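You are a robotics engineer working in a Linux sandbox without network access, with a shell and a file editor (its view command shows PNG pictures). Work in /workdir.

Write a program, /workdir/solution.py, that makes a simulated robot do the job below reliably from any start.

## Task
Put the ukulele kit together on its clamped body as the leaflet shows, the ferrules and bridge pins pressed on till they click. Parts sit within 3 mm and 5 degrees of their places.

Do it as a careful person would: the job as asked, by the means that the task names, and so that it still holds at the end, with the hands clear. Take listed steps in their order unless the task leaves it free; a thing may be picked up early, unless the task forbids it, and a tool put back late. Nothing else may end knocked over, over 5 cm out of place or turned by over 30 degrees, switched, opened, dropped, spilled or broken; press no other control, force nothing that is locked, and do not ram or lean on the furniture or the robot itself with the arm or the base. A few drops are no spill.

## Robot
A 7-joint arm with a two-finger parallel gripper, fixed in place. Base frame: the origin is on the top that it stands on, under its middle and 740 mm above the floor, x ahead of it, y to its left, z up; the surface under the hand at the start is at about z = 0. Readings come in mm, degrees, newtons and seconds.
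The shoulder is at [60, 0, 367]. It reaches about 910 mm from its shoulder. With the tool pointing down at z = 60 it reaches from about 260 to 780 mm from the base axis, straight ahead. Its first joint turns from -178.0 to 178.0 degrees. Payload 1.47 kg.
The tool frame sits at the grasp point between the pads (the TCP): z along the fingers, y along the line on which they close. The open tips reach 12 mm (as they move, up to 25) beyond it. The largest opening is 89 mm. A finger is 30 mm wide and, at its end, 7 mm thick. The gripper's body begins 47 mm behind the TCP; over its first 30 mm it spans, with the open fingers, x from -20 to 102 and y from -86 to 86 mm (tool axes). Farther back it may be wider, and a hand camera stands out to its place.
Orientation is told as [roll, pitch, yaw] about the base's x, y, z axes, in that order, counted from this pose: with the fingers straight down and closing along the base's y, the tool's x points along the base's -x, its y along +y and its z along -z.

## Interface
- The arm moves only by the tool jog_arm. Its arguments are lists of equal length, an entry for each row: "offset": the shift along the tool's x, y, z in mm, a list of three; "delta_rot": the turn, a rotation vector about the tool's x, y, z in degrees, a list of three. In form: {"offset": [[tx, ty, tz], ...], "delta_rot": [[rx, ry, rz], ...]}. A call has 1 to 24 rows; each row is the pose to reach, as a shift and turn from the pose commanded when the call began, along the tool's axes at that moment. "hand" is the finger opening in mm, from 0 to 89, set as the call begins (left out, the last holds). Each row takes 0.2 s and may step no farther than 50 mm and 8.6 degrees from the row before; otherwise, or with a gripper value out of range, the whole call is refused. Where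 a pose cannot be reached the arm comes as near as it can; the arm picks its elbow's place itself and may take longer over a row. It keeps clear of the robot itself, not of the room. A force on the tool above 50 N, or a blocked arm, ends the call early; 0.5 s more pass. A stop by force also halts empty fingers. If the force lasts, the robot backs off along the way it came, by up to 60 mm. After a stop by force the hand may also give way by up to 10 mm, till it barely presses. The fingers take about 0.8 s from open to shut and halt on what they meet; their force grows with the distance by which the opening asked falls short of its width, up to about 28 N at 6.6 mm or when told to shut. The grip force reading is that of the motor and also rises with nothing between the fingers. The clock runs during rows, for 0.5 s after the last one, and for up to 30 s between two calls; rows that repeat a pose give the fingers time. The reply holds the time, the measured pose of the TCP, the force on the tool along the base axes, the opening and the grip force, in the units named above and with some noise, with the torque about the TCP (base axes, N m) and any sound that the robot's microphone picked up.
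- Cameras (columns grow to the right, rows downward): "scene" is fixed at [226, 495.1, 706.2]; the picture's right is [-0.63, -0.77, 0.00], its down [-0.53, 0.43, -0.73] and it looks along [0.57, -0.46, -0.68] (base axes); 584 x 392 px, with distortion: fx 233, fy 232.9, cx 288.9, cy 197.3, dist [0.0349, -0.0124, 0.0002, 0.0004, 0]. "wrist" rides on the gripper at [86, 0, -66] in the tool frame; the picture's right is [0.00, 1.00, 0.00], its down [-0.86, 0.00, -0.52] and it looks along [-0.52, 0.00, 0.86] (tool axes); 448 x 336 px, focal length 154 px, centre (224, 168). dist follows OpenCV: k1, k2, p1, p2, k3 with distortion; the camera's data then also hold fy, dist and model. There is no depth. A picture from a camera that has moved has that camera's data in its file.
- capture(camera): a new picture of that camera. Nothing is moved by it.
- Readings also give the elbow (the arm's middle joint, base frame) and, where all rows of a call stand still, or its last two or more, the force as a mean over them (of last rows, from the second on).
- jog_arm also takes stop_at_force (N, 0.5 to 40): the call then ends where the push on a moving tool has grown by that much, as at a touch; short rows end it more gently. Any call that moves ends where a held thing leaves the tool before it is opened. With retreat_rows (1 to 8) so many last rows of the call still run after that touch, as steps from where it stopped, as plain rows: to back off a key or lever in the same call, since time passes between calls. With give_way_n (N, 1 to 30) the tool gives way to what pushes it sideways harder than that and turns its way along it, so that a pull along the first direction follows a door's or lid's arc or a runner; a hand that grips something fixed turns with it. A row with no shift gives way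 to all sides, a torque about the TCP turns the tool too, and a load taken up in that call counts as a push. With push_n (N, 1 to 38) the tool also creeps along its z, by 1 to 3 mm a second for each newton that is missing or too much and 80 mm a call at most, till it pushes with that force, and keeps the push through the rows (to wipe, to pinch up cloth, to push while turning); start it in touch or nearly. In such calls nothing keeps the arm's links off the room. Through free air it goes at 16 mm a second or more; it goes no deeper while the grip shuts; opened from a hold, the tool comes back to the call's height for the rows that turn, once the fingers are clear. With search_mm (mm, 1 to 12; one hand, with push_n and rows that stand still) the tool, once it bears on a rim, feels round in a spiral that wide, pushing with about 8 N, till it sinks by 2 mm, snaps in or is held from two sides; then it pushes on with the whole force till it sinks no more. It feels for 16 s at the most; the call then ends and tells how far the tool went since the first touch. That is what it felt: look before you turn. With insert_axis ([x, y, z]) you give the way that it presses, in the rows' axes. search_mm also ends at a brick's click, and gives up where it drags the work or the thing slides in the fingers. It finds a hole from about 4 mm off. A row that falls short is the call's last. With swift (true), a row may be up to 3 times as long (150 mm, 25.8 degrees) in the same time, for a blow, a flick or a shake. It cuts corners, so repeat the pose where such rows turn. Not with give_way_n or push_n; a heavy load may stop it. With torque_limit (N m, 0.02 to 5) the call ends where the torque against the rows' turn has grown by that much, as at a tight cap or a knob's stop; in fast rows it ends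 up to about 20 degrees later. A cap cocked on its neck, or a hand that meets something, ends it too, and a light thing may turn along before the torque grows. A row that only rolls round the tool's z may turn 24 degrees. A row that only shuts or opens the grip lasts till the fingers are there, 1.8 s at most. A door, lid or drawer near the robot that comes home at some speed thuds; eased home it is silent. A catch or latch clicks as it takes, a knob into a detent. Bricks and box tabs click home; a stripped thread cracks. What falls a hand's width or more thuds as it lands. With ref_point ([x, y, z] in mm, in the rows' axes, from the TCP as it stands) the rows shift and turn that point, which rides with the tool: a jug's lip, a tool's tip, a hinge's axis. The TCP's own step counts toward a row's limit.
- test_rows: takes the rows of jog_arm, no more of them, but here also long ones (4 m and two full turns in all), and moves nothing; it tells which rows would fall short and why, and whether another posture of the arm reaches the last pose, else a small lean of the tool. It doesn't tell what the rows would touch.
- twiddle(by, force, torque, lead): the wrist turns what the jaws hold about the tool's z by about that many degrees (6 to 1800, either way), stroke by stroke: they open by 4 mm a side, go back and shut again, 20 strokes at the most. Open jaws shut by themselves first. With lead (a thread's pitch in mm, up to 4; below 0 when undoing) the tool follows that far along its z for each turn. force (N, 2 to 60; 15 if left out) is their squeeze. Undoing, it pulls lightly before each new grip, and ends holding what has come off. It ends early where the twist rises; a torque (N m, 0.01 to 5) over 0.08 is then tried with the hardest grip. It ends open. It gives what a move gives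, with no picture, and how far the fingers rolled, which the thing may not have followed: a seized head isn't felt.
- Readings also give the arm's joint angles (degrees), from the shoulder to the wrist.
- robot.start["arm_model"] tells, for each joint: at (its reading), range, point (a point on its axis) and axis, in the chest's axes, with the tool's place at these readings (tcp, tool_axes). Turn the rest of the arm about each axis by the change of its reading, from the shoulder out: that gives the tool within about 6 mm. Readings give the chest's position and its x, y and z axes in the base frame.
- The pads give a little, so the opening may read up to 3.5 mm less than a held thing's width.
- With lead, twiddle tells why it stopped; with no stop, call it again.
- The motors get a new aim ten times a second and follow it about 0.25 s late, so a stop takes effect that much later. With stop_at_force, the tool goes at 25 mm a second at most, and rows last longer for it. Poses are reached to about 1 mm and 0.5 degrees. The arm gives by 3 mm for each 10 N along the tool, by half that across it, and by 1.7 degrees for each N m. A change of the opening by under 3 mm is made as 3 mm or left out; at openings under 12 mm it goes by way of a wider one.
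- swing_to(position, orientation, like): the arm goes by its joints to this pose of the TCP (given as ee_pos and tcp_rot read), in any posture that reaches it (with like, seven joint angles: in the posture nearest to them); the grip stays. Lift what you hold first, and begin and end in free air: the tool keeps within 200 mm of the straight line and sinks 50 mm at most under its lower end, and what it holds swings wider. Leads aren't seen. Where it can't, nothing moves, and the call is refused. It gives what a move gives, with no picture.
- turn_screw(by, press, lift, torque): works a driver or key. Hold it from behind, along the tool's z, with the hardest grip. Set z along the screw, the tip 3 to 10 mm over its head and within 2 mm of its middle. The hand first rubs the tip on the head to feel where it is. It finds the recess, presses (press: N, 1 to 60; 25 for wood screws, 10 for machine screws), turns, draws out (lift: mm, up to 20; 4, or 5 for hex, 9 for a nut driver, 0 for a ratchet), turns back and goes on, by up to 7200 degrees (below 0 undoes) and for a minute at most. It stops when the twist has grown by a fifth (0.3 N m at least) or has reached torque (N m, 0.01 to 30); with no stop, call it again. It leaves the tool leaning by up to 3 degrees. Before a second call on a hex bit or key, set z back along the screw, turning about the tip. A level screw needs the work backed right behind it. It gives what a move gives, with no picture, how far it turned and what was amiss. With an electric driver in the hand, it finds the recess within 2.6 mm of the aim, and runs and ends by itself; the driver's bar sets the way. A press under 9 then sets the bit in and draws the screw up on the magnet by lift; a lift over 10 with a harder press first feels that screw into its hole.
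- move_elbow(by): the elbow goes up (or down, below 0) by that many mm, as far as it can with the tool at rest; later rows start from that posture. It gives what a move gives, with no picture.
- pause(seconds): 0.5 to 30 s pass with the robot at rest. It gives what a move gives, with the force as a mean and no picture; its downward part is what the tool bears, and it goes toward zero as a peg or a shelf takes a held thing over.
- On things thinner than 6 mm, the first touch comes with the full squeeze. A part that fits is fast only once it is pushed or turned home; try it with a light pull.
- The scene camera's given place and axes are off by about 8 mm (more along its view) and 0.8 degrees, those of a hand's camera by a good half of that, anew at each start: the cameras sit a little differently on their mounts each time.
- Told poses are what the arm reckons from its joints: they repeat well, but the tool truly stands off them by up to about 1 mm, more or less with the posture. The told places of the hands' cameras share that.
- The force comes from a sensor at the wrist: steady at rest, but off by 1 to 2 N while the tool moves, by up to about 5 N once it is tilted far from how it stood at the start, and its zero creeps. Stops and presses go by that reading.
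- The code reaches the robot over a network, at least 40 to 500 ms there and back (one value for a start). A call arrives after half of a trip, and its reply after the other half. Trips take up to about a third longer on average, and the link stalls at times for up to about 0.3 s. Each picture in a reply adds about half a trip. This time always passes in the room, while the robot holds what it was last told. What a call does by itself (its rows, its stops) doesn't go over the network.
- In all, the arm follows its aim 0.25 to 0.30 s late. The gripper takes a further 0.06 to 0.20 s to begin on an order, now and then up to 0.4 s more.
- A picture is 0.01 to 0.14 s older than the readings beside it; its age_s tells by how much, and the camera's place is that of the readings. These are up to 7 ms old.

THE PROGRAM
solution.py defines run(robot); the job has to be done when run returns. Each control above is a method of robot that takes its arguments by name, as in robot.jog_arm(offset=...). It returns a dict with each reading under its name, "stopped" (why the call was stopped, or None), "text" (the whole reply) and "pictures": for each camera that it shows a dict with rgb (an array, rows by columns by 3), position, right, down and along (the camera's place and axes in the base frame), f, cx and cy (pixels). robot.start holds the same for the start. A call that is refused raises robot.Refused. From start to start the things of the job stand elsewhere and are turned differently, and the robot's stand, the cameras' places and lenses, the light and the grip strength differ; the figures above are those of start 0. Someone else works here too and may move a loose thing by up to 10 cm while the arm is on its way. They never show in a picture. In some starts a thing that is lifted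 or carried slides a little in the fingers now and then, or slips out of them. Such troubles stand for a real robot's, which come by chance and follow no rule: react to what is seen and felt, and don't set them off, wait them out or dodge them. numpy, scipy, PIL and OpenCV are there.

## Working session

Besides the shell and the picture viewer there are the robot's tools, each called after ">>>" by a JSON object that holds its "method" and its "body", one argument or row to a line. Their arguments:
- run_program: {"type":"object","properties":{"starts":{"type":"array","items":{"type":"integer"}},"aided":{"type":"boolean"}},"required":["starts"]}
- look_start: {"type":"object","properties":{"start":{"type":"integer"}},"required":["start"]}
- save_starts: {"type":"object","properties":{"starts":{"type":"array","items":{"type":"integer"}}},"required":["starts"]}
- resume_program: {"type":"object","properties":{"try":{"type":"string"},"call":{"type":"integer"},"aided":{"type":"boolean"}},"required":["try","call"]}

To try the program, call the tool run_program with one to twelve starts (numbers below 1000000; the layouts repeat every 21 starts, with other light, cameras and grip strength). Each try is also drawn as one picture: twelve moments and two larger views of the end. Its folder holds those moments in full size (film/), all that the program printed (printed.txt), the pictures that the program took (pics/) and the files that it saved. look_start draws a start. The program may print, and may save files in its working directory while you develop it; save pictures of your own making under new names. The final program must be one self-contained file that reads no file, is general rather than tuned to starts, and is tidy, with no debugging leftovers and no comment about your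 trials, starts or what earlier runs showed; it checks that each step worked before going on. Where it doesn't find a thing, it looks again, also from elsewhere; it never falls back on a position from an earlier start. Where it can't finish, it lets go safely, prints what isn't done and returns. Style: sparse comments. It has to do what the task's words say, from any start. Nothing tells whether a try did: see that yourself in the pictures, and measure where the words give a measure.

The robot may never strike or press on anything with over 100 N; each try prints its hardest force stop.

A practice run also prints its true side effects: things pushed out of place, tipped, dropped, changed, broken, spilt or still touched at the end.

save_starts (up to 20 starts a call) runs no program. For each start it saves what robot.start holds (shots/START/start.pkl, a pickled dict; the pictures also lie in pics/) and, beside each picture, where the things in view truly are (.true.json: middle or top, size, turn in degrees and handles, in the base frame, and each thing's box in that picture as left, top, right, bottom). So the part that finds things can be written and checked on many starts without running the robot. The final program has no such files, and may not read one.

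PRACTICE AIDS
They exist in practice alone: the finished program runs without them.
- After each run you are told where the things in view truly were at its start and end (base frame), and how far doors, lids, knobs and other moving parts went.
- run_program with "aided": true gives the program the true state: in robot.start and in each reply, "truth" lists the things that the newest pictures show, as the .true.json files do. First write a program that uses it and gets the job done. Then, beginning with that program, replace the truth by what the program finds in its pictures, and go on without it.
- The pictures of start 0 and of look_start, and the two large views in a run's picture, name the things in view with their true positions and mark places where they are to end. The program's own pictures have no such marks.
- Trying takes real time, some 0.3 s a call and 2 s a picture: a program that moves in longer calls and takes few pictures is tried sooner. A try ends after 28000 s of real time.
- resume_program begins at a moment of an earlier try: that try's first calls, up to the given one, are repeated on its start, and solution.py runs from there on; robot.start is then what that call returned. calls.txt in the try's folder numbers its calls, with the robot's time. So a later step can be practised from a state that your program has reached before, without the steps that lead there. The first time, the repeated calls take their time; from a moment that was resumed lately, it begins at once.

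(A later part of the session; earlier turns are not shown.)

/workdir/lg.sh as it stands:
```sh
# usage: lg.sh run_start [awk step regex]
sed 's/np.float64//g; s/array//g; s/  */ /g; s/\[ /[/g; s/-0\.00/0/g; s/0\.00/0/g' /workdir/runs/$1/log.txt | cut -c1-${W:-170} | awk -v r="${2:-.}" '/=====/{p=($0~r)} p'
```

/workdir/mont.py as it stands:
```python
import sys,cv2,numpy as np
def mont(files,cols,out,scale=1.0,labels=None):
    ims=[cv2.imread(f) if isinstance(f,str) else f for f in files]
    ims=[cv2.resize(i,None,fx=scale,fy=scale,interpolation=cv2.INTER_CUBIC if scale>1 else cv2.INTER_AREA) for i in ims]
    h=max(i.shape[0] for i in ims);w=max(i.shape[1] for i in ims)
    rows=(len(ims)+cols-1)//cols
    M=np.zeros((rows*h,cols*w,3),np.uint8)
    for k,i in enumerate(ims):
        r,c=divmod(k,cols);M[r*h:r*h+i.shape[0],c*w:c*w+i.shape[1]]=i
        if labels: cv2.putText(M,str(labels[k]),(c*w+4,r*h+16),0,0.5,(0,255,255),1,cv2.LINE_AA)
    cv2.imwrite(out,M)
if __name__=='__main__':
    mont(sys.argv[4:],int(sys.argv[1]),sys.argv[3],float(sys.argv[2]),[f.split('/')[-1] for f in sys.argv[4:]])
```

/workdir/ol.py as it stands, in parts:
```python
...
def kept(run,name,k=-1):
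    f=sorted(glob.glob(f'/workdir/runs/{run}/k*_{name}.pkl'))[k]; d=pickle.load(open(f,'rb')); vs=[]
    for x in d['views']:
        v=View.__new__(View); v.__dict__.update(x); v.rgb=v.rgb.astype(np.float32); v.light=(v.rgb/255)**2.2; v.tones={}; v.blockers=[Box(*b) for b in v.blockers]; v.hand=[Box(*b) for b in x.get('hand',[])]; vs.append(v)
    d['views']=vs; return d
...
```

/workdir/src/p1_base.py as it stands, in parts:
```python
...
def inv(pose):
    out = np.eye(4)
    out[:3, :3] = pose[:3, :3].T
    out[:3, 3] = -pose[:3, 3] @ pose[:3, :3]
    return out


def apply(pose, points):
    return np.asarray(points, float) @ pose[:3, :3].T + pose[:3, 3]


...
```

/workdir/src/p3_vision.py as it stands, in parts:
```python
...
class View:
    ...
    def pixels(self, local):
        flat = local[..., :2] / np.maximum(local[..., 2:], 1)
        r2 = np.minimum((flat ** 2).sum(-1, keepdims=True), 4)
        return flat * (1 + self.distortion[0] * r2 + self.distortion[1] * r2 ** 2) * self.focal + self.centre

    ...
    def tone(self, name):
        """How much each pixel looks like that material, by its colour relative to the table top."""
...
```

>>> {"method": "run_program", "body": {
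  "starts": [0,2,3,5,7,9,11,12,13,14,16,17],
  "aided": true
}}

```text
start 0: the program ran to its end; ended at 1841 s after 1168 calls; force stops 0; side effects: none; picture: runs/038_start0/film.png
truly, at the start (base frame, mm): ukulele neck middle [593.0, 31.0, 31.0], turned -135.0 degrees; fretboard middle [272.0, 150.0, 15.0], turned -111.0 degrees; bridge middle [432.0, 358.0, 5.0], turned -69.0 degrees; carved rosette middle [611.0, 213.0, 6.0], turned -114.0 degrees; bone nut middle [224.0, -408.0, 18.0], turned -59.0 degrees; bone saddle middle [244.0, -441.0, 19.0], turned -59.0 degrees; parts holder middle [194.0, -359.0, 8.0], turned -149.0 degrees; mug middle [233.0, -643.0, 48.0], turned -45.0 degrees
truly, at the end (base frame, mm): ukulele neck middle [454.0, 57.0, 51.0], turned -135.0 degrees; fretboard middle [403.0, 6.0, 69.0], turned -135.0 degrees; bridge middle [227.0, -168.0, 71.0], turned -135.0 degrees; carved rosette middle [303.0, -93.0, 65.0], turned 134.0 degrees; bone nut middle [479.0, 82.0, 71.0], turned -135.0 degrees; bone saddle middle [258.0, -240.0, 72.0], turned -112.0 degrees; bridge pin middle [162.0, -268.0, 14.0], turned -149.0 degrees; brass ferrule middle [202.0, -333.0, 18.0], turned -149.0 degrees; bridge pin middle [128.0, -289.0, 14.0], turned -149.0 degrees; brass ferrule middle [168.0, -354.0, 18.0], turned -149.0 degrees; bridge pin middle [237.0, -188.0, 75.0], turned -76.0 degrees; brass ferrule middle [220.0, -364.0, 18.0], turned -149.0 degrees; bridge pin middle [227.0, -178.0, 75.0], turned -105.0 degrees; brass ferrule middle [186.0, -385.0, 18.0], turned -149.0 degrees; leaflet middle [587.0, -234.0, 133.0], turned -129.0 degrees; parts holder middle [194.0, -359.0, 8.0], turned -149.0 degrees
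neck - it slipped out of the fingers
fretboard - it slipped out of the fingers
fretboard - it slipped out of the fingers
nut - it slipped out of the fingers
rosette - it slipped out of the fingers
bridge - it slipped out of the fingers
bridge - it slipped out of the fingers
bridge pin 1 - it slipped out of the fingers
bridge pin 2 - it slipped out of the fingers
saddle - it slipped out of the fingers
saddle - the saddle cannot be reached
saddle - the saddle cannot be reached
saddle - the saddle cannot be reached
saddle - the saddle cannot be reached
FAILED saddle the saddle cannot be reached
Not done: ferrule 1, ferrule 2, ferrule 3, ferrule 4, bridge pin 3, bridge pin 4.

start 2: the program ran to its end; ended at 1618 s after 872 calls; force stops 0; side effects: none; picture: runs/038_start2/film.png
truly, at the start (base frame, mm): ukulele neck middle [398.0, 499.0, 31.0], turned -89.0 degrees; fretboard middle [105.0, 344.0, 15.0], turned -72.0 degrees; bridge middle [112.0, 544.0, 5.0], turned 1.0 degrees; carved rosette middle [184.0, 528.0, 6.0], turned -69.0 degrees; bone nut middle [421.0, -79.0, 18.0], turned 14.0 degrees; bone saddle middle [458.0, -70.0, 19.0], turned 14.0 degrees; bridge pin middle [268.0, -96.0, 14.0], turned -76.0 degrees; brass ferrule middle [342.0, -78.0, 18.0], turned -76.0 degrees; brass ferrule middle [352.0, -116.0, 18.0], turned -76.0 degrees; bridge pin middle [303.0, -87.0, 14.0], turned -76.0 degrees; brass ferrule middle [377.0, -69.0, 18.0], turned -76.0 degrees; bridge pin middle [313.0, -126.0, 14.0], turned -76.0 degrees; brass ferrule middle [387.0, -108.0, 18.0], turned -76.0 degrees; leaflet middle [585.0, 309.0, 133.0], turned -94.0 degrees; neck rest middle [398.0, 496.0, 14.0], turned -89.0 degrees
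truly, at the end (base frame, mm): ukulele neck middle [281.0, 362.0, 51.0], turned -90.0 degrees; fretboard middle [281.0, 290.0, 69.0], turned -90.0 degrees; bridge middle [275.0, 388.0, 80.0], turned -27.0 degrees; carved rosette middle [280.0, 148.0, 65.0], turned -120.0 degrees; fretboard rest middle [107.0, 346.0, 6.0], turned -74.0 degrees
fretboard - it slipped out of the fingers
nut - it slipped out of the fingers
rosette - it slipped out of the fingers
bridge - it slipped out of the fingers
bridge - the bridge cannot be reached
bridge - the bridge cannot be reached
bridge - the bridge cannot be reached
bridge - the bridge cannot be reached
FAILED bridge the bridge cannot be reached
Not done: ferrule 1, ferrule 2, ferrule 3, ferrule 4, bridge pin 3, bridge pin 4.

start 3: the program ran to its end; ended at 1780 s after 1096 calls; force stops 0; side effects: none; picture: runs/038_start3/film.png
truly, at the start (base frame, mm): ukulele neck middle [365.0, 373.0, 31.0], turned -89.0 degrees; fretboard middle [189.0, 250.0, 15.0], turned -94.0 degrees; bridge middle [51.0, 444.0, 5.0], turned -18.0 degrees; carved rosette middle [143.0, 438.0, 6.0], turned -57.0 degrees; bone nut middle [425.0, -268.0, 18.0], turned -25.0 degrees; bone saddle middle [459.0, -284.0, 19.0], turned -25.0 degrees; brass ferrule middle [364.0, -218.0, 18.0], turned -115.0 degrees; brass ferrule middle [347.0, -254.0, 18.0], turned -115.0 degrees; brass ferrule middle [397.0, -233.0, 18.0], turned -115.0 degrees; brass ferrule middle [380.0, -269.0, 18.0], turned -115.0 degrees; leaflet middle [585.0, 216.0, 133.0], turned -85.0 degrees; neck rest middle [365.0, 370.0, 14.0], turned -89.0 degrees
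truly, at the end (base frame, mm): ukulele neck middle [280.0, 262.0, 51.0], turned -90.0 degrees; fretboard middle [280.0, 190.0, 69.0], turned -90.0 degrees; bridge middle [280.0, -59.0, 71.0], turned -90.0 degrees; carved rosette middle [280.0, 48.0, 65.0], turned -150.0 degrees; bone nut middle [281.0, 298.0, 71.0], turned -90.0 degrees; bone saddle middle [280.0, -51.0, 76.0], turned -90.0 degrees; brass ferrule middle [364.0, -219.0, 18.0], turned -115.0 degrees; brass ferrule middle [374.0, -241.0, 18.0], turned -114.0 degrees; brass ferrule middle [397.0, -234.0, 18.0], turned -115.0 degrees; brass ferrule middle [380.0, -270.0, 18.0], turned -115.0 degrees; parts holder middle [372.0, -244.0, 8.0], turned -115.0 degrees; fretboard rest middle [189.0, 252.0, 6.0], turned -94.0 degrees; leaflet middle [585.0, 216.0, 133.0], turned -85.0 degrees
fretboard - it slipped out of the fingers
fretboard - the fretboard does not sit flush
fretboard - the fretboard does not sit flush
fretboard - the fretboard is not where it was
nut - it slipped out of the fingers
rosette - it slipped out of the fingers
bridge - it slipped out of the fingers
bridge pin 1 - it slipped out of the fingers
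bridge pin 2 - it slipped out of the fingers
saddle - it slipped out of the fingers
Not done: ferrule 1, ferrule 2, ferrule 3, ferrule 4, bridge pin 3, bridge pin 4.

start 5: the program ran to its end; ended at 1381 s after 711 calls; force stops 0; side effects: none; picture: runs/038_start5/film.png
truly, at the start (base frame, mm): ukulele neck middle [646.0, -381.0, 31.0], turned 178.0 degrees; fretboard middle [472.0, -101.0, 15.0], turned 172.0 degrees; bridge middle [718.0, -85.0, 5.0], turned -53.0 degrees; carved rosette middle [670.0, -182.0, 6.0], turned -151.0 degrees; bone nut middle [69.0, -389.0, 18.0], turned -89.0 degrees; bone saddle middle [70.0, -427.0, 19.0], turned -89.0 degrees; brass ferrule middle [89.0, -313.0, 18.0], turned -179.0 degrees; brass ferrule middle [89.0, -349.0, 18.0], turned -179.0 degrees; brass ferrule middle [49.0, -349.0, 18.0], turned -179.0 degrees; fretboard rest middle [473.0, -101.0, 6.0], turned 172.0 degrees
truly, at the end (base frame, mm): ukulele neck middle [561.0, -280.0, 51.0], turned 180.0 degrees; fretboard middle [489.0, -280.0, 69.0], turned 180.0 degrees; bridge middle [717.0, -84.0, 15.0], turned -165.0 degrees; carved rosette middle [348.0, -280.0, 65.0], turned 150.0 degrees; bone nut middle [597.0, -280.0, 71.0], turned 180.0 degrees; leaflet middle [490.0, -561.0, 133.0], turned 178.0 degrees; parts holder middle [69.0, -331.0, 8.0], turned -179.0 degrees
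fretboard - it slipped out of the fingers
fretboard - the fretboard is not where it was
nut - it slipped out of the fingers
rosette - it slipped out of the fingers
rosette - the rosette is not where it was
bridge - it slipped out of the fingers
bridge - the bridge is not where it was
bridge - the bridge was not found
bridge - the bridge was not found
FAILED bridge the bridge was not found
Not done: ferrule 1, ferrule 2, ferrule 3, ferrule 4, bridge pin 3, bridge pin 4.

start 7: the program ran to its end; ended at 2538 s after 1028 calls; force stops 0; side effects: none; picture: runs/038_start7/film.png
truly, at the start (base frame, mm): ukulele neck middle [411.0, 487.0, 31.0], turned -88.0 degrees; fretboard middle [96.0, 330.0, 15.0], turned -87.0 degrees; bridge middle [183.0, 613.0, 5.0], turned 3.0 degrees; carved rosette middle [265.0, 643.0, 6.0], turned -73.0 degrees; bone nut middle [374.0, -156.0, 18.0], turned -18.0 degrees; bone saddle middle [411.0, -167.0, 19.0], turned -18.0 degrees; brass ferrule middle [308.0, -113.0, 18.0], turned -108.0 degrees; brass ferrule middle [296.0, -151.0, 18.0], turned -108.0 degrees; brass ferrule middle [342.0, -124.0, 18.0], turned -108.0 degrees; brass ferrule middle [330.0, -162.0, 18.0], turned -108.0 degrees; leaflet middle [592.0, 198.0, 133.0], turned -92.0 degrees; neck rest middle [411.0, 484.0, 14.0], turned -88.0 degrees
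truly, at the end (base frame, mm): ukulele neck middle [280.0, 361.0, 51.0], turned -90.0 degrees; fretboard middle [280.0, 289.0, 69.0], turned -90.0 degrees; bridge middle [354.0, 267.0, 15.0], turned 45.0 degrees; carved rosette middle [280.0, 148.0, 65.0], turned -58.0 degrees; bone nut middle [279.0, 396.0, 71.0], turned 90.0 degrees; bone saddle middle [411.0, -167.0, 19.0], turned -18.0 degrees; brass ferrule middle [308.0, -113.0, 18.0], turned -108.0 degrees; brass ferrule middle [342.0, -124.0, 18.0], turned -108.0 degrees; brass ferrule middle [330.0, -162.0, 18.0], turned -108.0 degrees; parts holder middle [319.0, -138.0, 8.0], turned -108.0 degrees; fretboard rest middle [96.0, 331.0, 6.0], turned -87.0 degrees
fretboard - there is no clear way
nut - it slipped out of the fingers
nut - the nut cannot be reached
rosette - it slipped out of the fingers
rosette - it slipped out of the fingers
rosette - it slipped out of the fingers
bridge - it slipped out of the fingers
bridge - the bridge cannot be reached
bridge - the bridge is not where it was
bridge - the bridge cannot be reached
bridge - the bridge cannot be reached
FAILED bridge the bridge cannot be reached
Not done: ferrule 1, ferrule 2, ferrule 3, ferrule 4, bridge pin 3, bridge pin 4.

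start 9: the program ran to its end; ended at 2002 s after 1170 calls; force stops 1, the hardest at 50 N; side effects: none; picture: runs/038_start9/film.png
truly, at the start (base frame, mm): ukulele neck middle [569.0, 48.0, 31.0], turned -135.0 degrees; fretboard middle [325.0, 136.0, 15.0], turned -144.0 degrees; bridge middle [485.0, 310.0, 5.0], turned -62.0 degrees; carved rosette middle [632.0, 271.0, 6.0], turned -136.0 degrees; neck rest middle [567.0, 46.0, 14.0], turned -135.0 degrees; fretboard rest middle [326.0, 137.0, 6.0], turned -144.0 degrees; leaflet middle [617.0, -222.0, 133.0], turned -139.0 degrees
truly, at the end (base frame, mm): ukulele neck middle [453.0, 57.0, 51.0], turned -135.0 degrees; fretboard middle [402.0, 6.0, 69.0], turned -135.0 degrees; bridge middle [227.0, -169.0, 71.0], turned -135.0 degrees; carved rosette middle [303.0, -93.0, 65.0], turned -104.0 degrees; bone nut middle [478.0, 83.0, 71.0], turned -135.0 degrees; bone saddle middle [309.0, -318.0, 2.0], turned 53.0 degrees; leaflet middle [617.0, -222.0, 133.0], turned -139.0 degrees; parts holder middle [169.0, -349.0, 8.0], turned -104.0 degrees; neck rest middle [567.0, 46.0, 14.0], turned -135.0 degrees
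fretboard - it slipped out of the fingers
fretboard - the fingers did not get hold of the fretboard
fretboard - the fretboard is not where it was
nut - it slipped out of the fingers
rosette - it slipped out of the fingers
bridge - it slipped out of the fingers
bridge pin 1 - it slipped out of the fingers
bridge pin 2 - it slipped out of the fingers
saddle - it slipped out of the fingers
saddle - the saddle cannot be reached
saddle - the saddle cannot be reached
saddle - the saddle cannot be reached
saddle - the saddle cannot be reached
FAILED saddle the saddle cannot be reached
Not done: ferrule 1, ferrule 2, ferrule 3, ferrule 4, bridge pin 3, bridge pin 4.

start 11: the program ran to its end; ended at 2324 s after 1323 calls; force stops 0; side effects: none; picture: runs/038_start11/film.png
truly, at the start (base frame, mm): ukulele neck middle [465.0, -474.0, 31.0], turned 133.0 degrees; fretboard middle [531.0, -153.0, 15.0], turned 128.0 degrees; bridge middle [688.0, -286.0, 5.0], turned -99.0 degrees; carved rosette middle [727.0, -451.0, 6.0], turned 117.0 degrees; bone nut middle [180.0, 68.0, 18.0], turned -137.0 degrees; bone saddle middle [152.0, 42.0, 19.0], turned -137.0 degrees; bridge pin middle [304.0, 157.0, 14.0], turned 133.0 degrees; bridge pin middle [277.0, 186.0, 14.0], turned 133.0 degrees; bridge pin middle [278.0, 132.0, 14.0], turned 133.0 degrees; parts holder middle [222.0, 107.0, 8.0], turned 133.0 degrees
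truly, at the end (base frame, mm): ukulele neck middle [482.0, -313.0, 51.0], turned 135.0 degrees; fretboard middle [431.0, -261.0, 69.0], turned 135.0 degrees; bridge middle [255.0, -85.0, 71.0], turned 135.0 degrees; carved rosette middle [457.0, -245.0, 14.0], turned -111.0 degrees; bone saddle middle [307.0, -209.0, 72.0], turned 31.0 degrees; leaflet middle [199.0, -488.0, 133.0], turned 138.0 degrees; neck rest middle [464.0, -472.0, 14.0], turned 133.0 degrees
fretboard - it slipped out of the fingers
fretboard - the fretboard is not where it was
fretboard - it slipped out of the fingers
nut - it slipped out of the fingers
rosette - it slipped out of the fingers
rosette - the rosette is not where it was
rosette - the rosette is not where it was
rosette - the rosette is not where it was
rosette - the rosette is not where it was
FAILED rosette the rosette is not where it was
bridge - it slipped out of the fingers
bridge pin 1 - it slipped out of the fingers
bridge pin 2 - it slipped out of the fingers
saddle - it slipped out of the fingers
saddle - the saddle is not where it was
saddle - the saddle is not where it was
saddle - the fingers could not get down to the saddle
saddle - the saddle is not where it was
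FAILED saddle the saddle is not where it was
Not done: ferrule 1, ferrule 2, ferrule 3, ferrule 4, bridge pin 3, bridge pin 4.

start 12: the program ran to its end; ended at 2558 s after 1571 calls; force stops 0; side effects: none; picture: runs/038_start12/film.png
truly, at the start (base frame, mm): ukulele neck middle [588.0, 42.0, 31.0], turned -136.0 degrees; fretboard middle [345.0, 166.0, 15.0], turned -149.0 degrees; bridge middle [482.0, 333.0, 5.0], turned -31.0 degrees; carved rosette middle [531.0, 241.0, 6.0], turned -156.0 degrees; bone nut middle [124.0, -335.0, 18.0], turned -35.0 degrees; bone saddle middle [155.0, -356.0, 19.0], turned -35.0 degrees; brass ferrule middle [73.0, -275.0, 18.0], turned -125.0 degrees; brass ferrule middle [50.0, -308.0, 18.0], turned -125.0 degrees; brass ferrule middle [102.0, -295.0, 18.0], turned -125.0 degrees; brass ferrule middle [79.0, -328.0, 18.0], turned -125.0 degrees; parts holder middle [76.0, -302.0, 8.0], turned -125.0 degrees; mug middle [234.0, -643.0, 48.0], turned -45.0 degrees
truly, at the end (base frame, mm): ukulele neck middle [453.0, 58.0, 51.0], turned -135.0 degrees; fretboard middle [402.0, 7.0, 69.0], turned -135.0 degrees; bridge middle [227.0, -168.0, 71.0], turned -135.0 degrees; carved rosette middle [302.0, -93.0, 65.0], turned 164.0 degrees; bone nut middle [361.0, -200.0, 5.0], turned 131.0 degrees; bone saddle middle [297.0, -27.0, 72.0], turned 114.0 degrees; bridge pin middle [10.0, -232.0, 14.0], turned -125.0 degrees; brass ferrule middle [72.0, -275.0, 18.0], turned -125.0 degrees; bridge pin middle [-13.0, -264.0, 14.0], turned -125.0 degrees; brass ferrule middle [50.0, -308.0, 18.0], turned -125.0 degrees; bridge pin middle [237.0, -188.0, 75.0], turned -31.0 degrees; brass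 ferrule middle [102.0, -295.0, 18.0], turned -125.0 degrees; bridge pin middle [227.0, -178.0, 75.0], turned -74.0 degrees; brass ferrule middle [79.0, -328.0, 18.0], turned -125.0 degrees; fretboard rest middle [346.0, 166.0, 6.0], turned -149.0 degrees; neck rest middle [585.0, 40.0, 14.0], turned -136.0 degrees
fretboard - it slipped out of the fingers
nut - it slipped out of the fingers
nut - the nut cannot be reached
nut - the nut cannot be reached
nut - the nut cannot be reached
nut - the nut cannot be reached
FAILED nut the nut cannot be reached
rosette - it slipped out of the fingers
rosette - the rosette is not where it was
rosette - the rosette is not where it was
rosette - the fingers could not get down to the rosette
bridge - it slipped out of the fingers
bridge pin 1 - it slipped out of the fingers
bridge pin 1 - the bridge pin 1 is not where it was
bridge pin 1 - the bridge pin 1 is not where it was
bridge pin 2 - it slipped out of the fingers
saddle - it slipped out of the fingers
saddle - the saddle is not where it was
saddle - the saddle is not where it was
saddle - the saddle is not where it was
saddle - the saddle is not where it was
FAILED saddle the saddle is not where it was
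Not done: ferrule 1, ferrule 2, ferrule 3, ferrule 4, bridge pin 3, bridge pin 4.

start 13: the program ran to its end; ended at 2242 s after 1216 calls; force stops 0; side effects: none; picture: runs/038_start13/film.png
truly, at the start (base frame, mm): ukulele neck middle [383.0, -38.0, 31.0], turned -94.0 degrees; fretboard middle [97.0, -241.0, 15.0], turned -88.0 degrees; bridge middle [172.0, -10.0, 5.0], turned -21.0 degrees; carved rosette middle [248.0, 72.0, 6.0], turned -95.0 degrees; bone nut middle [294.0, -665.0, 18.0], turned 9.0 degrees; bone saddle middle [332.0, -659.0, 19.0], turned 9.0 degrees; brass ferrule middle [216.0, -658.0, 18.0], turned -81.0 degrees; brass ferrule middle [222.0, -697.0, 18.0], turned -81.0 degrees; brass ferrule middle [251.0, -652.0, 18.0], turned -81.0 degrees; brass ferrule middle [258.0, -691.0, 18.0], turned -81.0 degrees; leaflet middle [572.0, -270.0, 133.0], turned -94.0 degrees; neck rest middle [383.0, -40.0, 14.0], turned -94.0 degrees
truly, at the end (base frame, mm): bridge middle [280.0, -509.0, 71.0], turned -90.0 degrees; carved rosette middle [280.0, -402.0, 65.0], turned 120.0 degrees; bone nut middle [375.0, -503.0, 5.0], turned -179.0 degrees; bone saddle middle [314.0, -591.0, 7.0], turned 90.0 degrees; brass ferrule middle [216.0, -657.0, 18.0], turned -81.0 degrees; brass ferrule middle [222.0, -697.0, 18.0], turned -81.0 degrees; bridge pin middle [186.0, -628.0, 4.0], turned 124.0 degrees; brass ferrule middle [251.0, -651.0, 18.0], turned -81.0 degrees; bridge pin middle [287.0, -516.0, 75.0], turned -44.0 degrees; brass ferrule middle [257.0, -691.0, 18.0], turned -81.0 degrees; parts holder middle [236.0, -674.0, 8.0], turned -81.0 degrees; mug middle [620.0, -840.0, 48.0], turned 0.0 degrees
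fretboard - it slipped out of the fingers
nut - it slipped out of the fingers
nut - the nut cannot be reached
nut - the nut cannot be reached
nut - the nut cannot be reached
nut - the nut cannot be reached
FAILED nut the nut cannot be reached
rosette - it slipped out of the fingers
bridge - it slipped out of the fingers
bridge pin 1 - it slipped out of the fingers
bridge pin 1 - the bridge pin 1 cannot be reached
bridge pin 1 - the bridge pin 1 cannot be reached
bridge pin 1 - the bridge pin 1 cannot be reached
bridge pin 1 - the bridge pin 1 cannot be reached
FAILED bridge pin 1 the bridge pin 1 cannot be reached
bridge pin 2 - it slipped out of the fingers
saddle - it slipped out of the fingers
saddle - the fingers did not get hold of the saddle
saddle - the saddle cannot be reached
saddle - the saddle cannot be reached
saddle - the saddle cannot be reached
FAILED saddle the saddle cannot be reached
Not done: ferrule 1, ferrule 2, ferrule 3, ferrule 4, bridge pin 3, bridge pin 4.

start 14: the program ran to its end; ended at 1739 s after 820 calls; force stops 0; side effects: none; picture: runs/038_start14/film.png
truly, at the start (base frame, mm): ukulele neck middle [376.0, 31.0, 31.0], turned -91.0 degrees; fretboard middle [140.0, -222.0, 15.0], turned -92.0 degrees; bridge middle [201.0, 14.0, 5.0], turned 1.0 degrees; carved rosette middle [217.0, 125.0, 6.0], turned -117.0 degrees; bone nut middle [282.0, -621.0, 18.0], turned 38.0 degrees; bone saddle middle [312.0, -598.0, 19.0], turned 38.0 degrees; brass ferrule middle [210.0, -651.0, 18.0], turned -52.0 degrees; brass ferrule middle [234.0, -683.0, 18.0], turned -52.0 degrees; brass ferrule middle [238.0, -629.0, 18.0], turned -52.0 degrees; brass ferrule middle [263.0, -661.0, 18.0], turned -52.0 degrees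; parts holder middle [236.0, -656.0, 8.0], turned -52.0 degrees
truly, at the end (base frame, mm): ukulele neck middle [280.0, -140.0, 51.0], turned -90.0 degrees; fretboard middle [168.0, -286.0, 9.0], turned -94.0 degrees; bridge middle [156.0, 13.0, 5.0], turned 148.0 degrees; carved rosette middle [280.0, -352.0, 65.0], turned -150.0 degrees; bone nut middle [282.0, -621.0, 18.0], turned 38.0 degrees; bone saddle middle [312.0, -598.0, 19.0], turned 38.0 degrees; brass ferrule middle [210.0, -651.0, 18.0], turned -52.0 degrees; brass ferrule middle [234.0, -683.0, 18.0], turned -52.0 degrees; brass ferrule middle [238.0, -629.0, 18.0], turned -52.0 degrees; brass ferrule middle [263.0, -661.0, 18.0], turned -52.0 degrees; fretboard rest middle [140.0, -220.0, 6.0], turned -92.0 degrees; neck rest middle [376.0, 29.0, 14.0], turned -91.0 degrees; leaflet middle [580.0, -194.0, 133.0], turned -95.0 degrees
fretboard - it slipped out of the fingers
fretboard - the fretboard cannot be reached
fretboard - the fretboard cannot be reached
fretboard - the fretboard cannot be reached
fretboard - the fretboard cannot be reached
FAILED fretboard the fretboard cannot be reached
rosette - it slipped out of the fingers
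bridge - the bridge cannot be reached
bridge - the bridge cannot be reached
bridge - the bridge cannot be reached
bridge - the bridge is not where it was
bridge - the bridge cannot be reached
FAILED bridge the bridge cannot be reached
Not done: ferrule 1, ferrule 2, ferrule 3, ferrule 4, bridge pin 3, bridge pin 4.

start 16: the program ran to its end; ended at 1518 s after 896 calls; force stops 0; side effects: none; picture: runs/038_start16/film.png
truly, at the start (base frame, mm): ukulele neck middle [647.0, -385.0, 31.0], turned -176.0 degrees; fretboard middle [495.0, -94.0, 15.0], turned -177.0 degrees; bridge middle [733.0, -53.0, 5.0], turned -57.0 degrees; carved rosette middle [682.0, -167.0, 6.0], turned 174.0 degrees; bone nut middle [91.0, -433.0, 18.0], turned -66.0 degrees; bone saddle middle [106.0, -468.0, 19.0], turned -66.0 degrees; brass ferrule middle [78.0, -356.0, 18.0], turned -156.0 degrees; brass ferrule middle [42.0, -372.0, 18.0], turned -156.0 degrees; bridge pin middle [62.0, -319.0, 14.0], turned -156.0 degrees; brass ferrule middle [93.0, -389.0, 18.0], turned -156.0 degrees; brass ferrule middle [56.0, -405.0, 18.0], turned -156.0 degrees; parts holder middle [67.0, -380.0, 8.0], turned -156.0 degrees; leaflet middle [515.0, -576.0, 133.0], turned -179.0 degrees
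truly, at the end (base frame, mm): ukulele neck middle [561.0, -280.0, 51.0], turned 180.0 degrees; fretboard middle [486.0, -227.0, 10.0], turned 150.0 degrees; bridge middle [240.0, -280.0, 71.0], turned 180.0 degrees; carved rosette middle [348.0, -280.0, 65.0], turned -120.0 degrees; bone nut middle [91.0, -433.0, 18.0], turned -66.0 degrees; bone saddle middle [218.0, -342.0, 68.0], turned -155.0 degrees; brass ferrule middle [78.0, -356.0, 18.0], turned -156.0 degrees; brass ferrule middle [42.0, -372.0, 18.0], turned -156.0 degrees; brass ferrule middle [56.0, -405.0, 18.0], turned -156.0 degrees; leaflet middle [515.0, -576.0, 133.0], turned -179.0 degrees; parts holder middle [67.0, -380.0, 8.0], turned -156.0 degrees; neck rest middle [644.0, -385.0, 14.0], turned -176.0 degrees
fretboard - it slipped out of the fingers
fretboard - the fretboard cannot be reached
fretboard - the fretboard cannot be reached
fretboard - the fretboard cannot be reached
fretboard - the fretboard cannot be reached
FAILED fretboard the fretboard cannot be reached
rosette - it slipped out of the fingers
bridge - it slipped out of the fingers
bridge - the bridge is not where it was
bridge pin 1 - it slipped out of the fingers
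bridge pin 2 - it slipped out of the fingers
saddle - it slipped out of the fingers
saddle - the saddle cannot be reached
saddle - the saddle cannot be reached
saddle - the saddle cannot be reached
saddle - the saddle cannot be reached
FAILED saddle the saddle cannot be reached
Not done: ferrule 1, ferrule 2, ferrule 3, ferrule 4, bridge pin 3, bridge pin 4.

start 17: the program ran to its end; ended at 2434 s after 1288 calls; force stops 0; side effects: none; picture: runs/038_start17/film.png
truly, at the start (base frame, mm): ukulele neck middle [561.0, 24.0, 31.0], turned -128.0 degrees; fretboard middle [333.0, 76.0, 15.0], turned -137.0 degrees; bridge middle [318.0, 214.0, 5.0], turned -40.0 degrees; carved rosette middle [440.0, 200.0, 6.0], turned -157.0 degrees; bone nut middle [105.0, -429.0, 18.0], turned -53.0 degrees; bone saddle middle [128.0, -459.0, 19.0], turned -53.0 degrees; brass ferrule middle [75.0, -356.0, 18.0], turned -143.0 degrees; brass ferrule middle [43.0, -380.0, 18.0], turned -143.0 degrees; brass ferrule middle [97.0, -385.0, 18.0], turned -143.0 degrees; brass ferrule middle [65.0, -409.0, 18.0], turned -143.0 degrees; neck rest middle [559.0, 22.0, 14.0], turned -128.0 degrees; leaflet middle [497.0, -335.0, 133.0], turned -130.0 degrees
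truly, at the end (base frame, mm): ukulele neck middle [383.0, -13.0, 51.0], turned -135.0 degrees; fretboard middle [338.0, 40.0, 13.0], turned -147.0 degrees; bridge middle [156.0, -239.0, 71.0], turned -135.0 degrees; carved rosette middle [232.0, -163.0, 65.0], turned 135.0 degrees; bone nut middle [105.0, -429.0, 18.0], turned -53.0 degrees; bone saddle middle [163.0, -316.0, 14.0], turned -105.0 degrees; brass ferrule middle [75.0, -356.0, 18.0], turned -143.0 degrees; brass ferrule middle [43.0, -380.0, 18.0], turned -143.0 degrees; bridge pin middle [142.0, -284.0, 70.0], turned -45.0 degrees; brass ferrule middle [97.0, -385.0, 18.0], turned -143.0 degrees; brass ferrule middle [65.0, -409.0, 18.0], turned -143.0 degrees; leaflet middle [497.0, -335.0, 133.0], turned -130.0 degrees; parts holder middle [70.0, -383.0, 8.0], turned -143.0 degrees
fretboard - it slipped out of the fingers
fretboard - it slipped out of the fingers
fretboard - the fretboard cannot be reached
fretboard - the fretboard cannot be reached
fretboard - the fretboard cannot be reached
FAILED fretboard the fretboard cannot be reached
rosette - it slipped out of the fingers
bridge - it slipped out of the fingers
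bridge pin 1 - it slipped out of the fingers
bridge pin 1 - the fingers could not get down to the bridge pin 1
bridge pin 1 - the bridge pin 1 was not found
bridge pin 1 - the fingers could not get down to the bridge pin 1
bridge pin 1 - the fingers could not get down to the bridge pin 1
FAILED bridge pin 1 the fingers could not get down to the bridge pin 1
bridge pin 2 - it slipped out of the fingers
saddle - it slipped out of the fingers
saddle - the saddle cannot be reached
saddle - the saddle cannot be reached
saddle - the saddle cannot be reached
saddle - the saddle cannot be reached
FAILED saddle the saddle cannot be reached
Not done: ferrule 1, ferrule 2, ferrule 3, ferrule 4, bridge pin 3, bridge pin 4.
```

```bash
cd /workdir; for s in 0 9 13 16 17; do echo "#### $s"; grep calibrated runs/038_start$s/log.txt | sed 's/.*\] \[/[/'; W=190 sh lg.sh 038_start$s '= saddle' | grep -v "straighten\|unwind\|short\| 0 None" | sed -n 6,14p; done
```

```text
#### 0
[303.32 -93.62  66.12] -135.39
closed 54.0 27.9 [0.20 -0.20 -0.40]
DEV drop carry [260.30 -233.20 136.80]
TROUBLE it slipped out of the fingers
sightings [257.35 -240.21 0] [[381.0, -336.0, 4.0], [341.0, -160.0, 45.0], [131.0, -156.0, 11.0], [353.0, -142.0, 11.0], [433.0, -378.0, 4.0]]
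make out [392.92 -318.48 4.00] 0.49 (True, False, ([392.92, -318.48, 12.00]), -40) []
make out [431.65 -377.63 4.00] 0.4 (False, False, ([431.65, -377.63, 2.99]), -129) []
make out [487.33 -431.18 4.00] 0.43 (True, False, ([487.33, -431.18, 12.00]), 50) []
sightings [257.35 -240.21 0] [[341.0, -160.0, 45.0], [409.0, -300.0, 11.0], [417.0, -290.0, 11.0], [399.0, -312.0, 11.0], [379.0, -338.0, 4.0]]
make out [396.32 -322.12 11.19] 0.58 (False, False, ([396.32, -322.12, 10.17]), -40) []
#### 9
[302.38 -92.72  65.60] -134.95
closed 54.1 27.5 [-0.30 -0.40 1.30]
DEV drop carry [258.50 -232.00 136.10]
TROUBLE it slipped out of the fingers
sightings [258.07 -239.26 0] [[434.0, -255.0, 8.0], [400.0, -287.0, 13.0], [290.0, -303.0, 4.0], [324.0, -329.0, 4.0], [340.0, -159.0, 44.0]]
make out [456.83 -241.78 8.43] 0.8 (False, False, ([456.83, -241.78, 7.43]), 131) []
TROUBLE the saddle cannot be reached
make out [451.76 -246.09 8.43] 0.83 (False, False, ([451.76, -246.09, 7.43]), 131) []
TROUBLE the saddle cannot be reached
make out [450.88 -246.49 8.43] 0.83 (False, False, ([450.88, -246.49, 7.43]), 131) []
#### 13
[ 279.32 -401.92   66.10] -90.11
closed 54.1 27.8 [0.10 0.30 -0.30]
DEV drop carry [296.80 -557.10 138.00]
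TROUBLE it slipped out of the fingers
sightings [302.40 -563.34 0] [[352.0, -423.0, 45.0], [316.0, -573.0, 13.0], [308.0, -611.0, 4.0], [182.0, -631.0, 10.0], [202.0, -567.0, 13.0]]
make out [312.80 -591.91 13.40] 0.77 (False, False, ([312.80, -591.91, 12.40]), 171) [('bone saddle', [314.0, -591.0, 7.0], 90.0, 92)]
choose 3.4 (0, 0, (2.6), 90, (12.0), 11, 2.1, None) 0 [-67.00 651.00 36.00 148.00 0 4.00] True 
source 0.95 0.92 162 [-0.06 -1.70 0 0 0 -0.42] [313.13 -590.24 12.40]
at [0.61 -0.30 -0.97 0 0.40 0.05] [-0.40 0.10 3.20]
floor 1.14 [0.10 -0.10 0.60]
#### 16
[ 348.35 -280.14   65.79] -179.98
closed 54.0 28.0 [-0.20 -0.10 0.60]
DEV drop carry [221.70 -345.10 137.10]
TROUBLE it slipped out of the fingers
sightings [216.38 -350.26 0] [[232.0, -358.0, 70.0], [328.0, -346.0, 44.0], [306.0, -482.0, 10.0], [200.0, -326.0, 70.0], [180.0, -204.0, 13.0]]
make out [218.24 -341.35 69.79] 0.6 (False, False, ([218.24, -341.35, 68.81]), 42) [('bone saddle', [218.0, -342.0, 68.0], -155.0, 90)]
make out [331.65 -487.00 9.92] 0.85 (False, False, ([331.65, -487.00, 8.91]), 91) []
TROUBLE the saddle cannot be reached
make out [373.16 -486.46 4.00] 0.81 (False, False, ([373.16, -486.46, 3.00]), -89) []
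TROUBLE the saddle cannot be reached
#### 17
[ 231.87 -164.48   65.72] -134.9
closed 54.0 27.9 [-1.60 -0.10 0.10]
DEV drop carry [164.80 -310.60 137.30]
 !! 2130.2 ['heard: thud'] 60.1 [164.6, -311.0, 137.3]
TROUBLE it slipped out of the fingers
sightings [162.96 -317.04 0] [[59.0, -229.0, 13.0], [35.0, -269.0, 16.0], [177.0, -267.0, 79.0], [303.0, -443.0, 32.0], [43.0, -219.0, 4.0]]
make out [309.26 -418.11 10.42] 0.87 (False, False, ([309.26, -418.11, 9.41]), 140) []
TROUBLE the saddle cannot be reached
make out [309.16 -417.44 10.42] 0.55 (False, False, ([309.16, -417.44, 9.44]), -39) []
sightings [309.26 -418.11 0] [[293.0, -434.0, 10.0], [315.0, -454.0, 63.0], [419.0, -278.0, 4.0], [169.0, -342.0, 10.0], [317.0, -456.0, 70.0]]
```

```bash
cd /workdir && for s in 11 12; do echo "#### $s"; grep calibrated runs/038_start$s/log.txt | sed 's/.*\] \[/[/'; W=190 sh lg.sh 038_start$s '= saddle' | grep -v "straighten\|unwind\|short\| 0 None\|\[\]$" | sed -n 6,30p; done
```

```text
#### 11
[ 331.13 -161.16   65.92] 134.98
closed 2.8 24.6 [0.10 0.10 0.50]
DEV drop carry [305.30 -44.20 143.40]
TROUBLE it slipped out of the fingers
sightings [303.62 -10.84 0] [[352.0, 11.0, 4.0], [350.0, 59.0, 4.0], [368.0, -91.0, 45.0], [180.0, -99.0, 70.0], [448.0, -153.0, 4.0]]
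sightings [303.62 -10.84 0] [[368.0, -91.0, 45.0], [392.0, 21.0, 4.0], [396.0, -31.0, 4.0], [542.0, 187.0, 4.0], [500.0, -89.0, 17.0]]
make out [395.63 -5.06 4.00] 0.59 (False, False, ([395.63, -5.06, 3.01]), 1) [('bone saddle', [396.0, -5.0, 2.0], 3.0, 90)]
make out [396.61 -4.37 4.00] 0.87 (False, False, ([396.61, -4.37, 3.01]), 1) [('bone saddle', [396.0, -5.0, 2.0], 3.0, 90)]
choose 7.99 (-3, 0, 2.9, 0, 53.8, 15, -8, (52,)) 180 [-1.00 348.00 25.00 2.00 0 52.00] True 
source 1.0 0.78 176 [0.50 0 0.01 0 0 0.29] [396.12 -4.38 3.02]
at [-0.55 0.10 0.59 0.25 -0.10 0.27] [0.10 0 0.10]
floor 0.38 [-0.40 0.10 0.50]
closed 54.0 27.6 [0.40 1.00 3.30]
stand 8.9 [-45.00 316.00 84.00 75.00 0 -38.00] 0.88 [0 -0.10 0.90]
choose 0.72 (0, 0, 6.3, 180, 53.8, 7, 0, None) 180 [-42.00 321.00 94.00 73.00 0 0] [-25.00 227.00 97.00 160 0 0] 
source 0.87 -0.04 112 [-1.42 -0.31 -0.04 0 0 0.27] [305.08 -210.44 77.88]
TROUBLE the saddle is not where it was
sightings [306.14 -209.44 0] [[264.0, -197.0, 45.0], [374.0, -127.0, 70.0], [398.0, -193.0, 70.0], [472.0, -285.0, 75.0], [350.0, -205.0, 75.0]]
sightings [306.14 -209.44 0] [[314.0, -223.0, 70.0], [296.0, -193.0, 70.0], [242.0, -435.0, 63.0], [270.0, -193.0, 45.0], [304.0, -449.0, 10.0]]
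make out [307.41 -208.88 69.92] 0.76 (True, False, ([307.41, -208.88, 77.93]), 31) [('bone saddle', [307.0, -209.0, 72.0], 31.0, 0)]
choose 0.22 (0, 0, 6.3, 180, 53.8, 7, 0, None) 0 [-41.00 322.00 94.00 72.00 0 0] [-25.00 227.00 97.00 160 0 0] 
source 0.88 -0.03 110 [-2.64 -0.21 -0.04 0 0 0.16] [305.25 -210.41 77.89]
TROUBLE the saddle is not where it was
sightings [307.41 -208.88 0] [[265.0, -199.0, 45.0], [395.0, -143.0, 70.0], [379.0, -131.0, 70.0], [349.0, -205.0, 75.0], [369.0, -125.0, 70.0]]
sightings [307.41 -208.88 0] [[269.0, -195.0, 45.0], [191.0, -349.0, 10.0], [209.0, -365.0, 10.0], [231.0, -385.0, 10.0], [255.0, -407.0, 10.0]]
choose 7.69 (-3, 0, 2.9, 0, 53.8, 15, -8, (52,)) 180 [-68.00 375.00 31.00 115.00 0 52.00] True slant
#### 12
[302.57 -93.03  65.70] -134.94
closed 54.0 27.9 [-0.50 -0.10 0.20]
DEV drop carry [228.60 -218.00 137.50]
TROUBLE it slipped out of the fingers
sightings [226.64 -225.58 0] [[249.0, -230.0, 70.0], [207.0, -218.0, 70.0], [377.0, -188.0, 4.0], [361.0, -202.0, 4.0], [227.0, -224.0, 70.0]]
make out [226.27 -221.98 69.70] 0.59 (False, False, ([226.27, -221.98, 68.72]), -106) [('bone saddle', [229.0, -222.0, 68.0], 74.0, 90)]
make out [226.27 -221.98 69.70] 0.59 (False, False, ([226.27, -221.98, 68.72]), -106) [('bone saddle', [229.0, -222.0, 68.0], 74.0, 90)]
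make out [228.97 -221.10 69.70] 0.61 (False, False, ([228.97, -221.10, 68.73]), 74) [('bone saddle', [229.0, -222.0, 68.0], 74.0, 90)]
make out [229.09 -221.16 69.70] 0.6 (False, False, ([229.09, -221.16, 68.73]), -106) [('bone saddle', [229.0, -222.0, 68.0], 74.0, 90)]
make out [368.75 -194.77 4.00] 0.45 (True, False, ([368.75, -194.77, 12.00]), -49) [('bone nut', [361.0, -200.0, 5.0], 131.0, 0)]
make out [363.70 -198.07 4.00] 0.42 (True, False, ([363.70, -198.07, 12.00]), 131) [('bone nut', [361.0, -200.0, 5.0], 131.0, 0)]
make out [363.70 -198.07 4.00] 0.42 (True, False, ([363.70, -198.07, 12.00]), 131) [('bone nut', [361.0, -200.0, 5.0], 131.0, 0)]
make out [226.92 -221.78 69.70] 0.63 (False, False, ([226.92, -221.78, 68.72]), -106) [('bone saddle', [229.0, -222.0, 68.0], 74.0, 90)]
make out [226.92 -221.78 69.70] 0.63 (False, False, ([226.92, -221.78, 68.72]), -106) [('bone saddle', [229.0, -222.0, 68.0], 74.0, 90)]
sightings [226.64 -225.58 0] [[207.0, -216.0, 70.0], [247.0, -228.0, 70.0], [375.0, -190.0, 4.0], [361.0, -202.0, 4.0], [341.0, -160.0, 44.0]]
sightings [154.34 -355.62 0] [[208.0, -218.0, 70.0], [250.0, -230.0, 70.0], [158.0, -306.0, 4.0], [144.0, -296.0, 4.0], [2.0, -302.0, 17.0]]
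choose 13.43 (0, 0, 6.3, 180, 53.8, 7, 0, None) 0 [-71.00 323.00 32.00 127.00 0 28.00] [-45.00 237.00 102.00 270 0 28.00] 
choose 5.95 (0, 0, 6.3, 180, 53.8, -11, 1.1, None) 0 [-70 317.00 30 125.00 0 8.00] True 
source 1.0 -0.0 70 [-0.64 0 0.01 0 0 0.04] [160.10 -309.66 12.02]
TROUBLE the saddle is not where it was
sightings [160.47 -309.14 0] [[206.0, -219.0, 70.0], [234.0, -225.0, 70.0], [126.0, -157.0, 13.0], [-16.0, -237.0, 17.0], [150.0, -153.0, 70.0]]
make out [230.40 -219.32 69.70] 0.66 (True, False, ([230.40, -219.32, 77.69]), 74) [('bone saddle', [229.0, -222.0, 68.0], 74.0, 90)]
make out [230.39 -219.32 69.70] 0.66 (True, False, ([230.39, -219.32, 77.69]), 74) [('bone saddle', [229.0, -222.0, 68.0], 74.0, 90)]
make out [228.92 -220.80 69.70] 0.62 (False, False, ([228.92, -220.80, 68.72]), -106) [('bone saddle', [229.0, -222.0, 68.0], 74.0, 90)]
make out [228.94 -220.80 69.70] 0.62 (False, False, ([228.95, -220.80, 68.72]), -106) [('bone saddle', [229.0, -222.0, 68.0], 74.0, 90)]
make out [228.92 -220.80 69.70] 0.62 (False, False, ([228.92, -220.80, 68.72]), -106) [('bone saddle', [229.0, -222.0, 68.0], 74.0, 90)]
```

```bash
cd /workdir && cat > t2.py <<'E'
from ol import *
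rows=[]
def show(vs,p,n=3):
    ims=[]
    for v in (vs*3)[:n]:
        uv=v.pixels(apply(inv(v.pose),[p]))[0]; x,y=int(np.clip(uv[0]-45,0,358)),int(np.clip(uv[1]-45,0,246))
        a=cv2.resize(v.rgb[y:y+90,x:x+90,::-1].astype(np.uint8),None,fx=3,fy=3,interpolation=cv2.INTER_CUBIC)
        b=cv2.resize((255*v.tone('bone')[y:y+90,x:x+90]).astype(np.uint8),None,fx=3,fy=3)
        ims+=[a,cv2.cvtColor(b,cv2.COLOR_GRAY2BGR)]
    return np.hstack(ims)
rows.append(show(kept('038_start0','widesaddle',0)['views']+kept('038_start0','widesaddle',1)['views'],[258,-240,72]))
rows.append(show(kept('038_start12','smallsaddle',0)['views'],[229,-222,68]))
rows.append(show(kept('038_start11','saddle_src',-4)['views']+kept('038_start11','saddle_src',-3)['views'],[307,-209,72]))
rows.append(show(kept('038_start16','smallsaddle',0)['views'],[218,-342,68]))
cv2.imwrite('v/a.png',np.vstack(rows))
E
python3 t2.py; ls runs/038_start11 | grep saddle | tr '\n' ' '
```

```text
k081_saddle_src.pkl k082_widesaddle.pkl k083_smallsaddle.pkl k084_smallsaddle.pkl k085_smallsaddle.pkl k086_widesaddle.pkl k087_smallsaddle.pkl k088_smallsaddle.pkl k089_saddle_src.pkl k090_fold1saddle.pkl k091_saddle_src.pkl k092_widesaddle.pkl k093_smallsaddle.pkl k094_smallsaddle.pkl k095_smallsaddle.pkl k096_widesaddle.pkl k097_smallsaddle.pkl k098_saddle_src.pkl k099_widesaddle.pkl k100_smallsaddle.pkl k101_smallsaddle.pkl k102_smallsaddle.pkl k103_smallsaddle.pkl k104_widesaddle.pkl k105_smallsaddle.pkl k106_smallsaddle.pkl k107_smallsaddle.pkl k108_saddle_src.pkl k109_smallsaddle.pkl k110_smallsaddle.pkl k111_widesaddle.pkl k112_smallsaddle.pkl k113_smallsaddle.pkl k114_smallsaddle.pkl k115_smallsaddle.pkl k116_smallsaddle.pkl k117_smallsaddle.pkl k118_smallsaddle.pkl k119_smallsaddle.pkl k120_saddle_src.pkl 
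```

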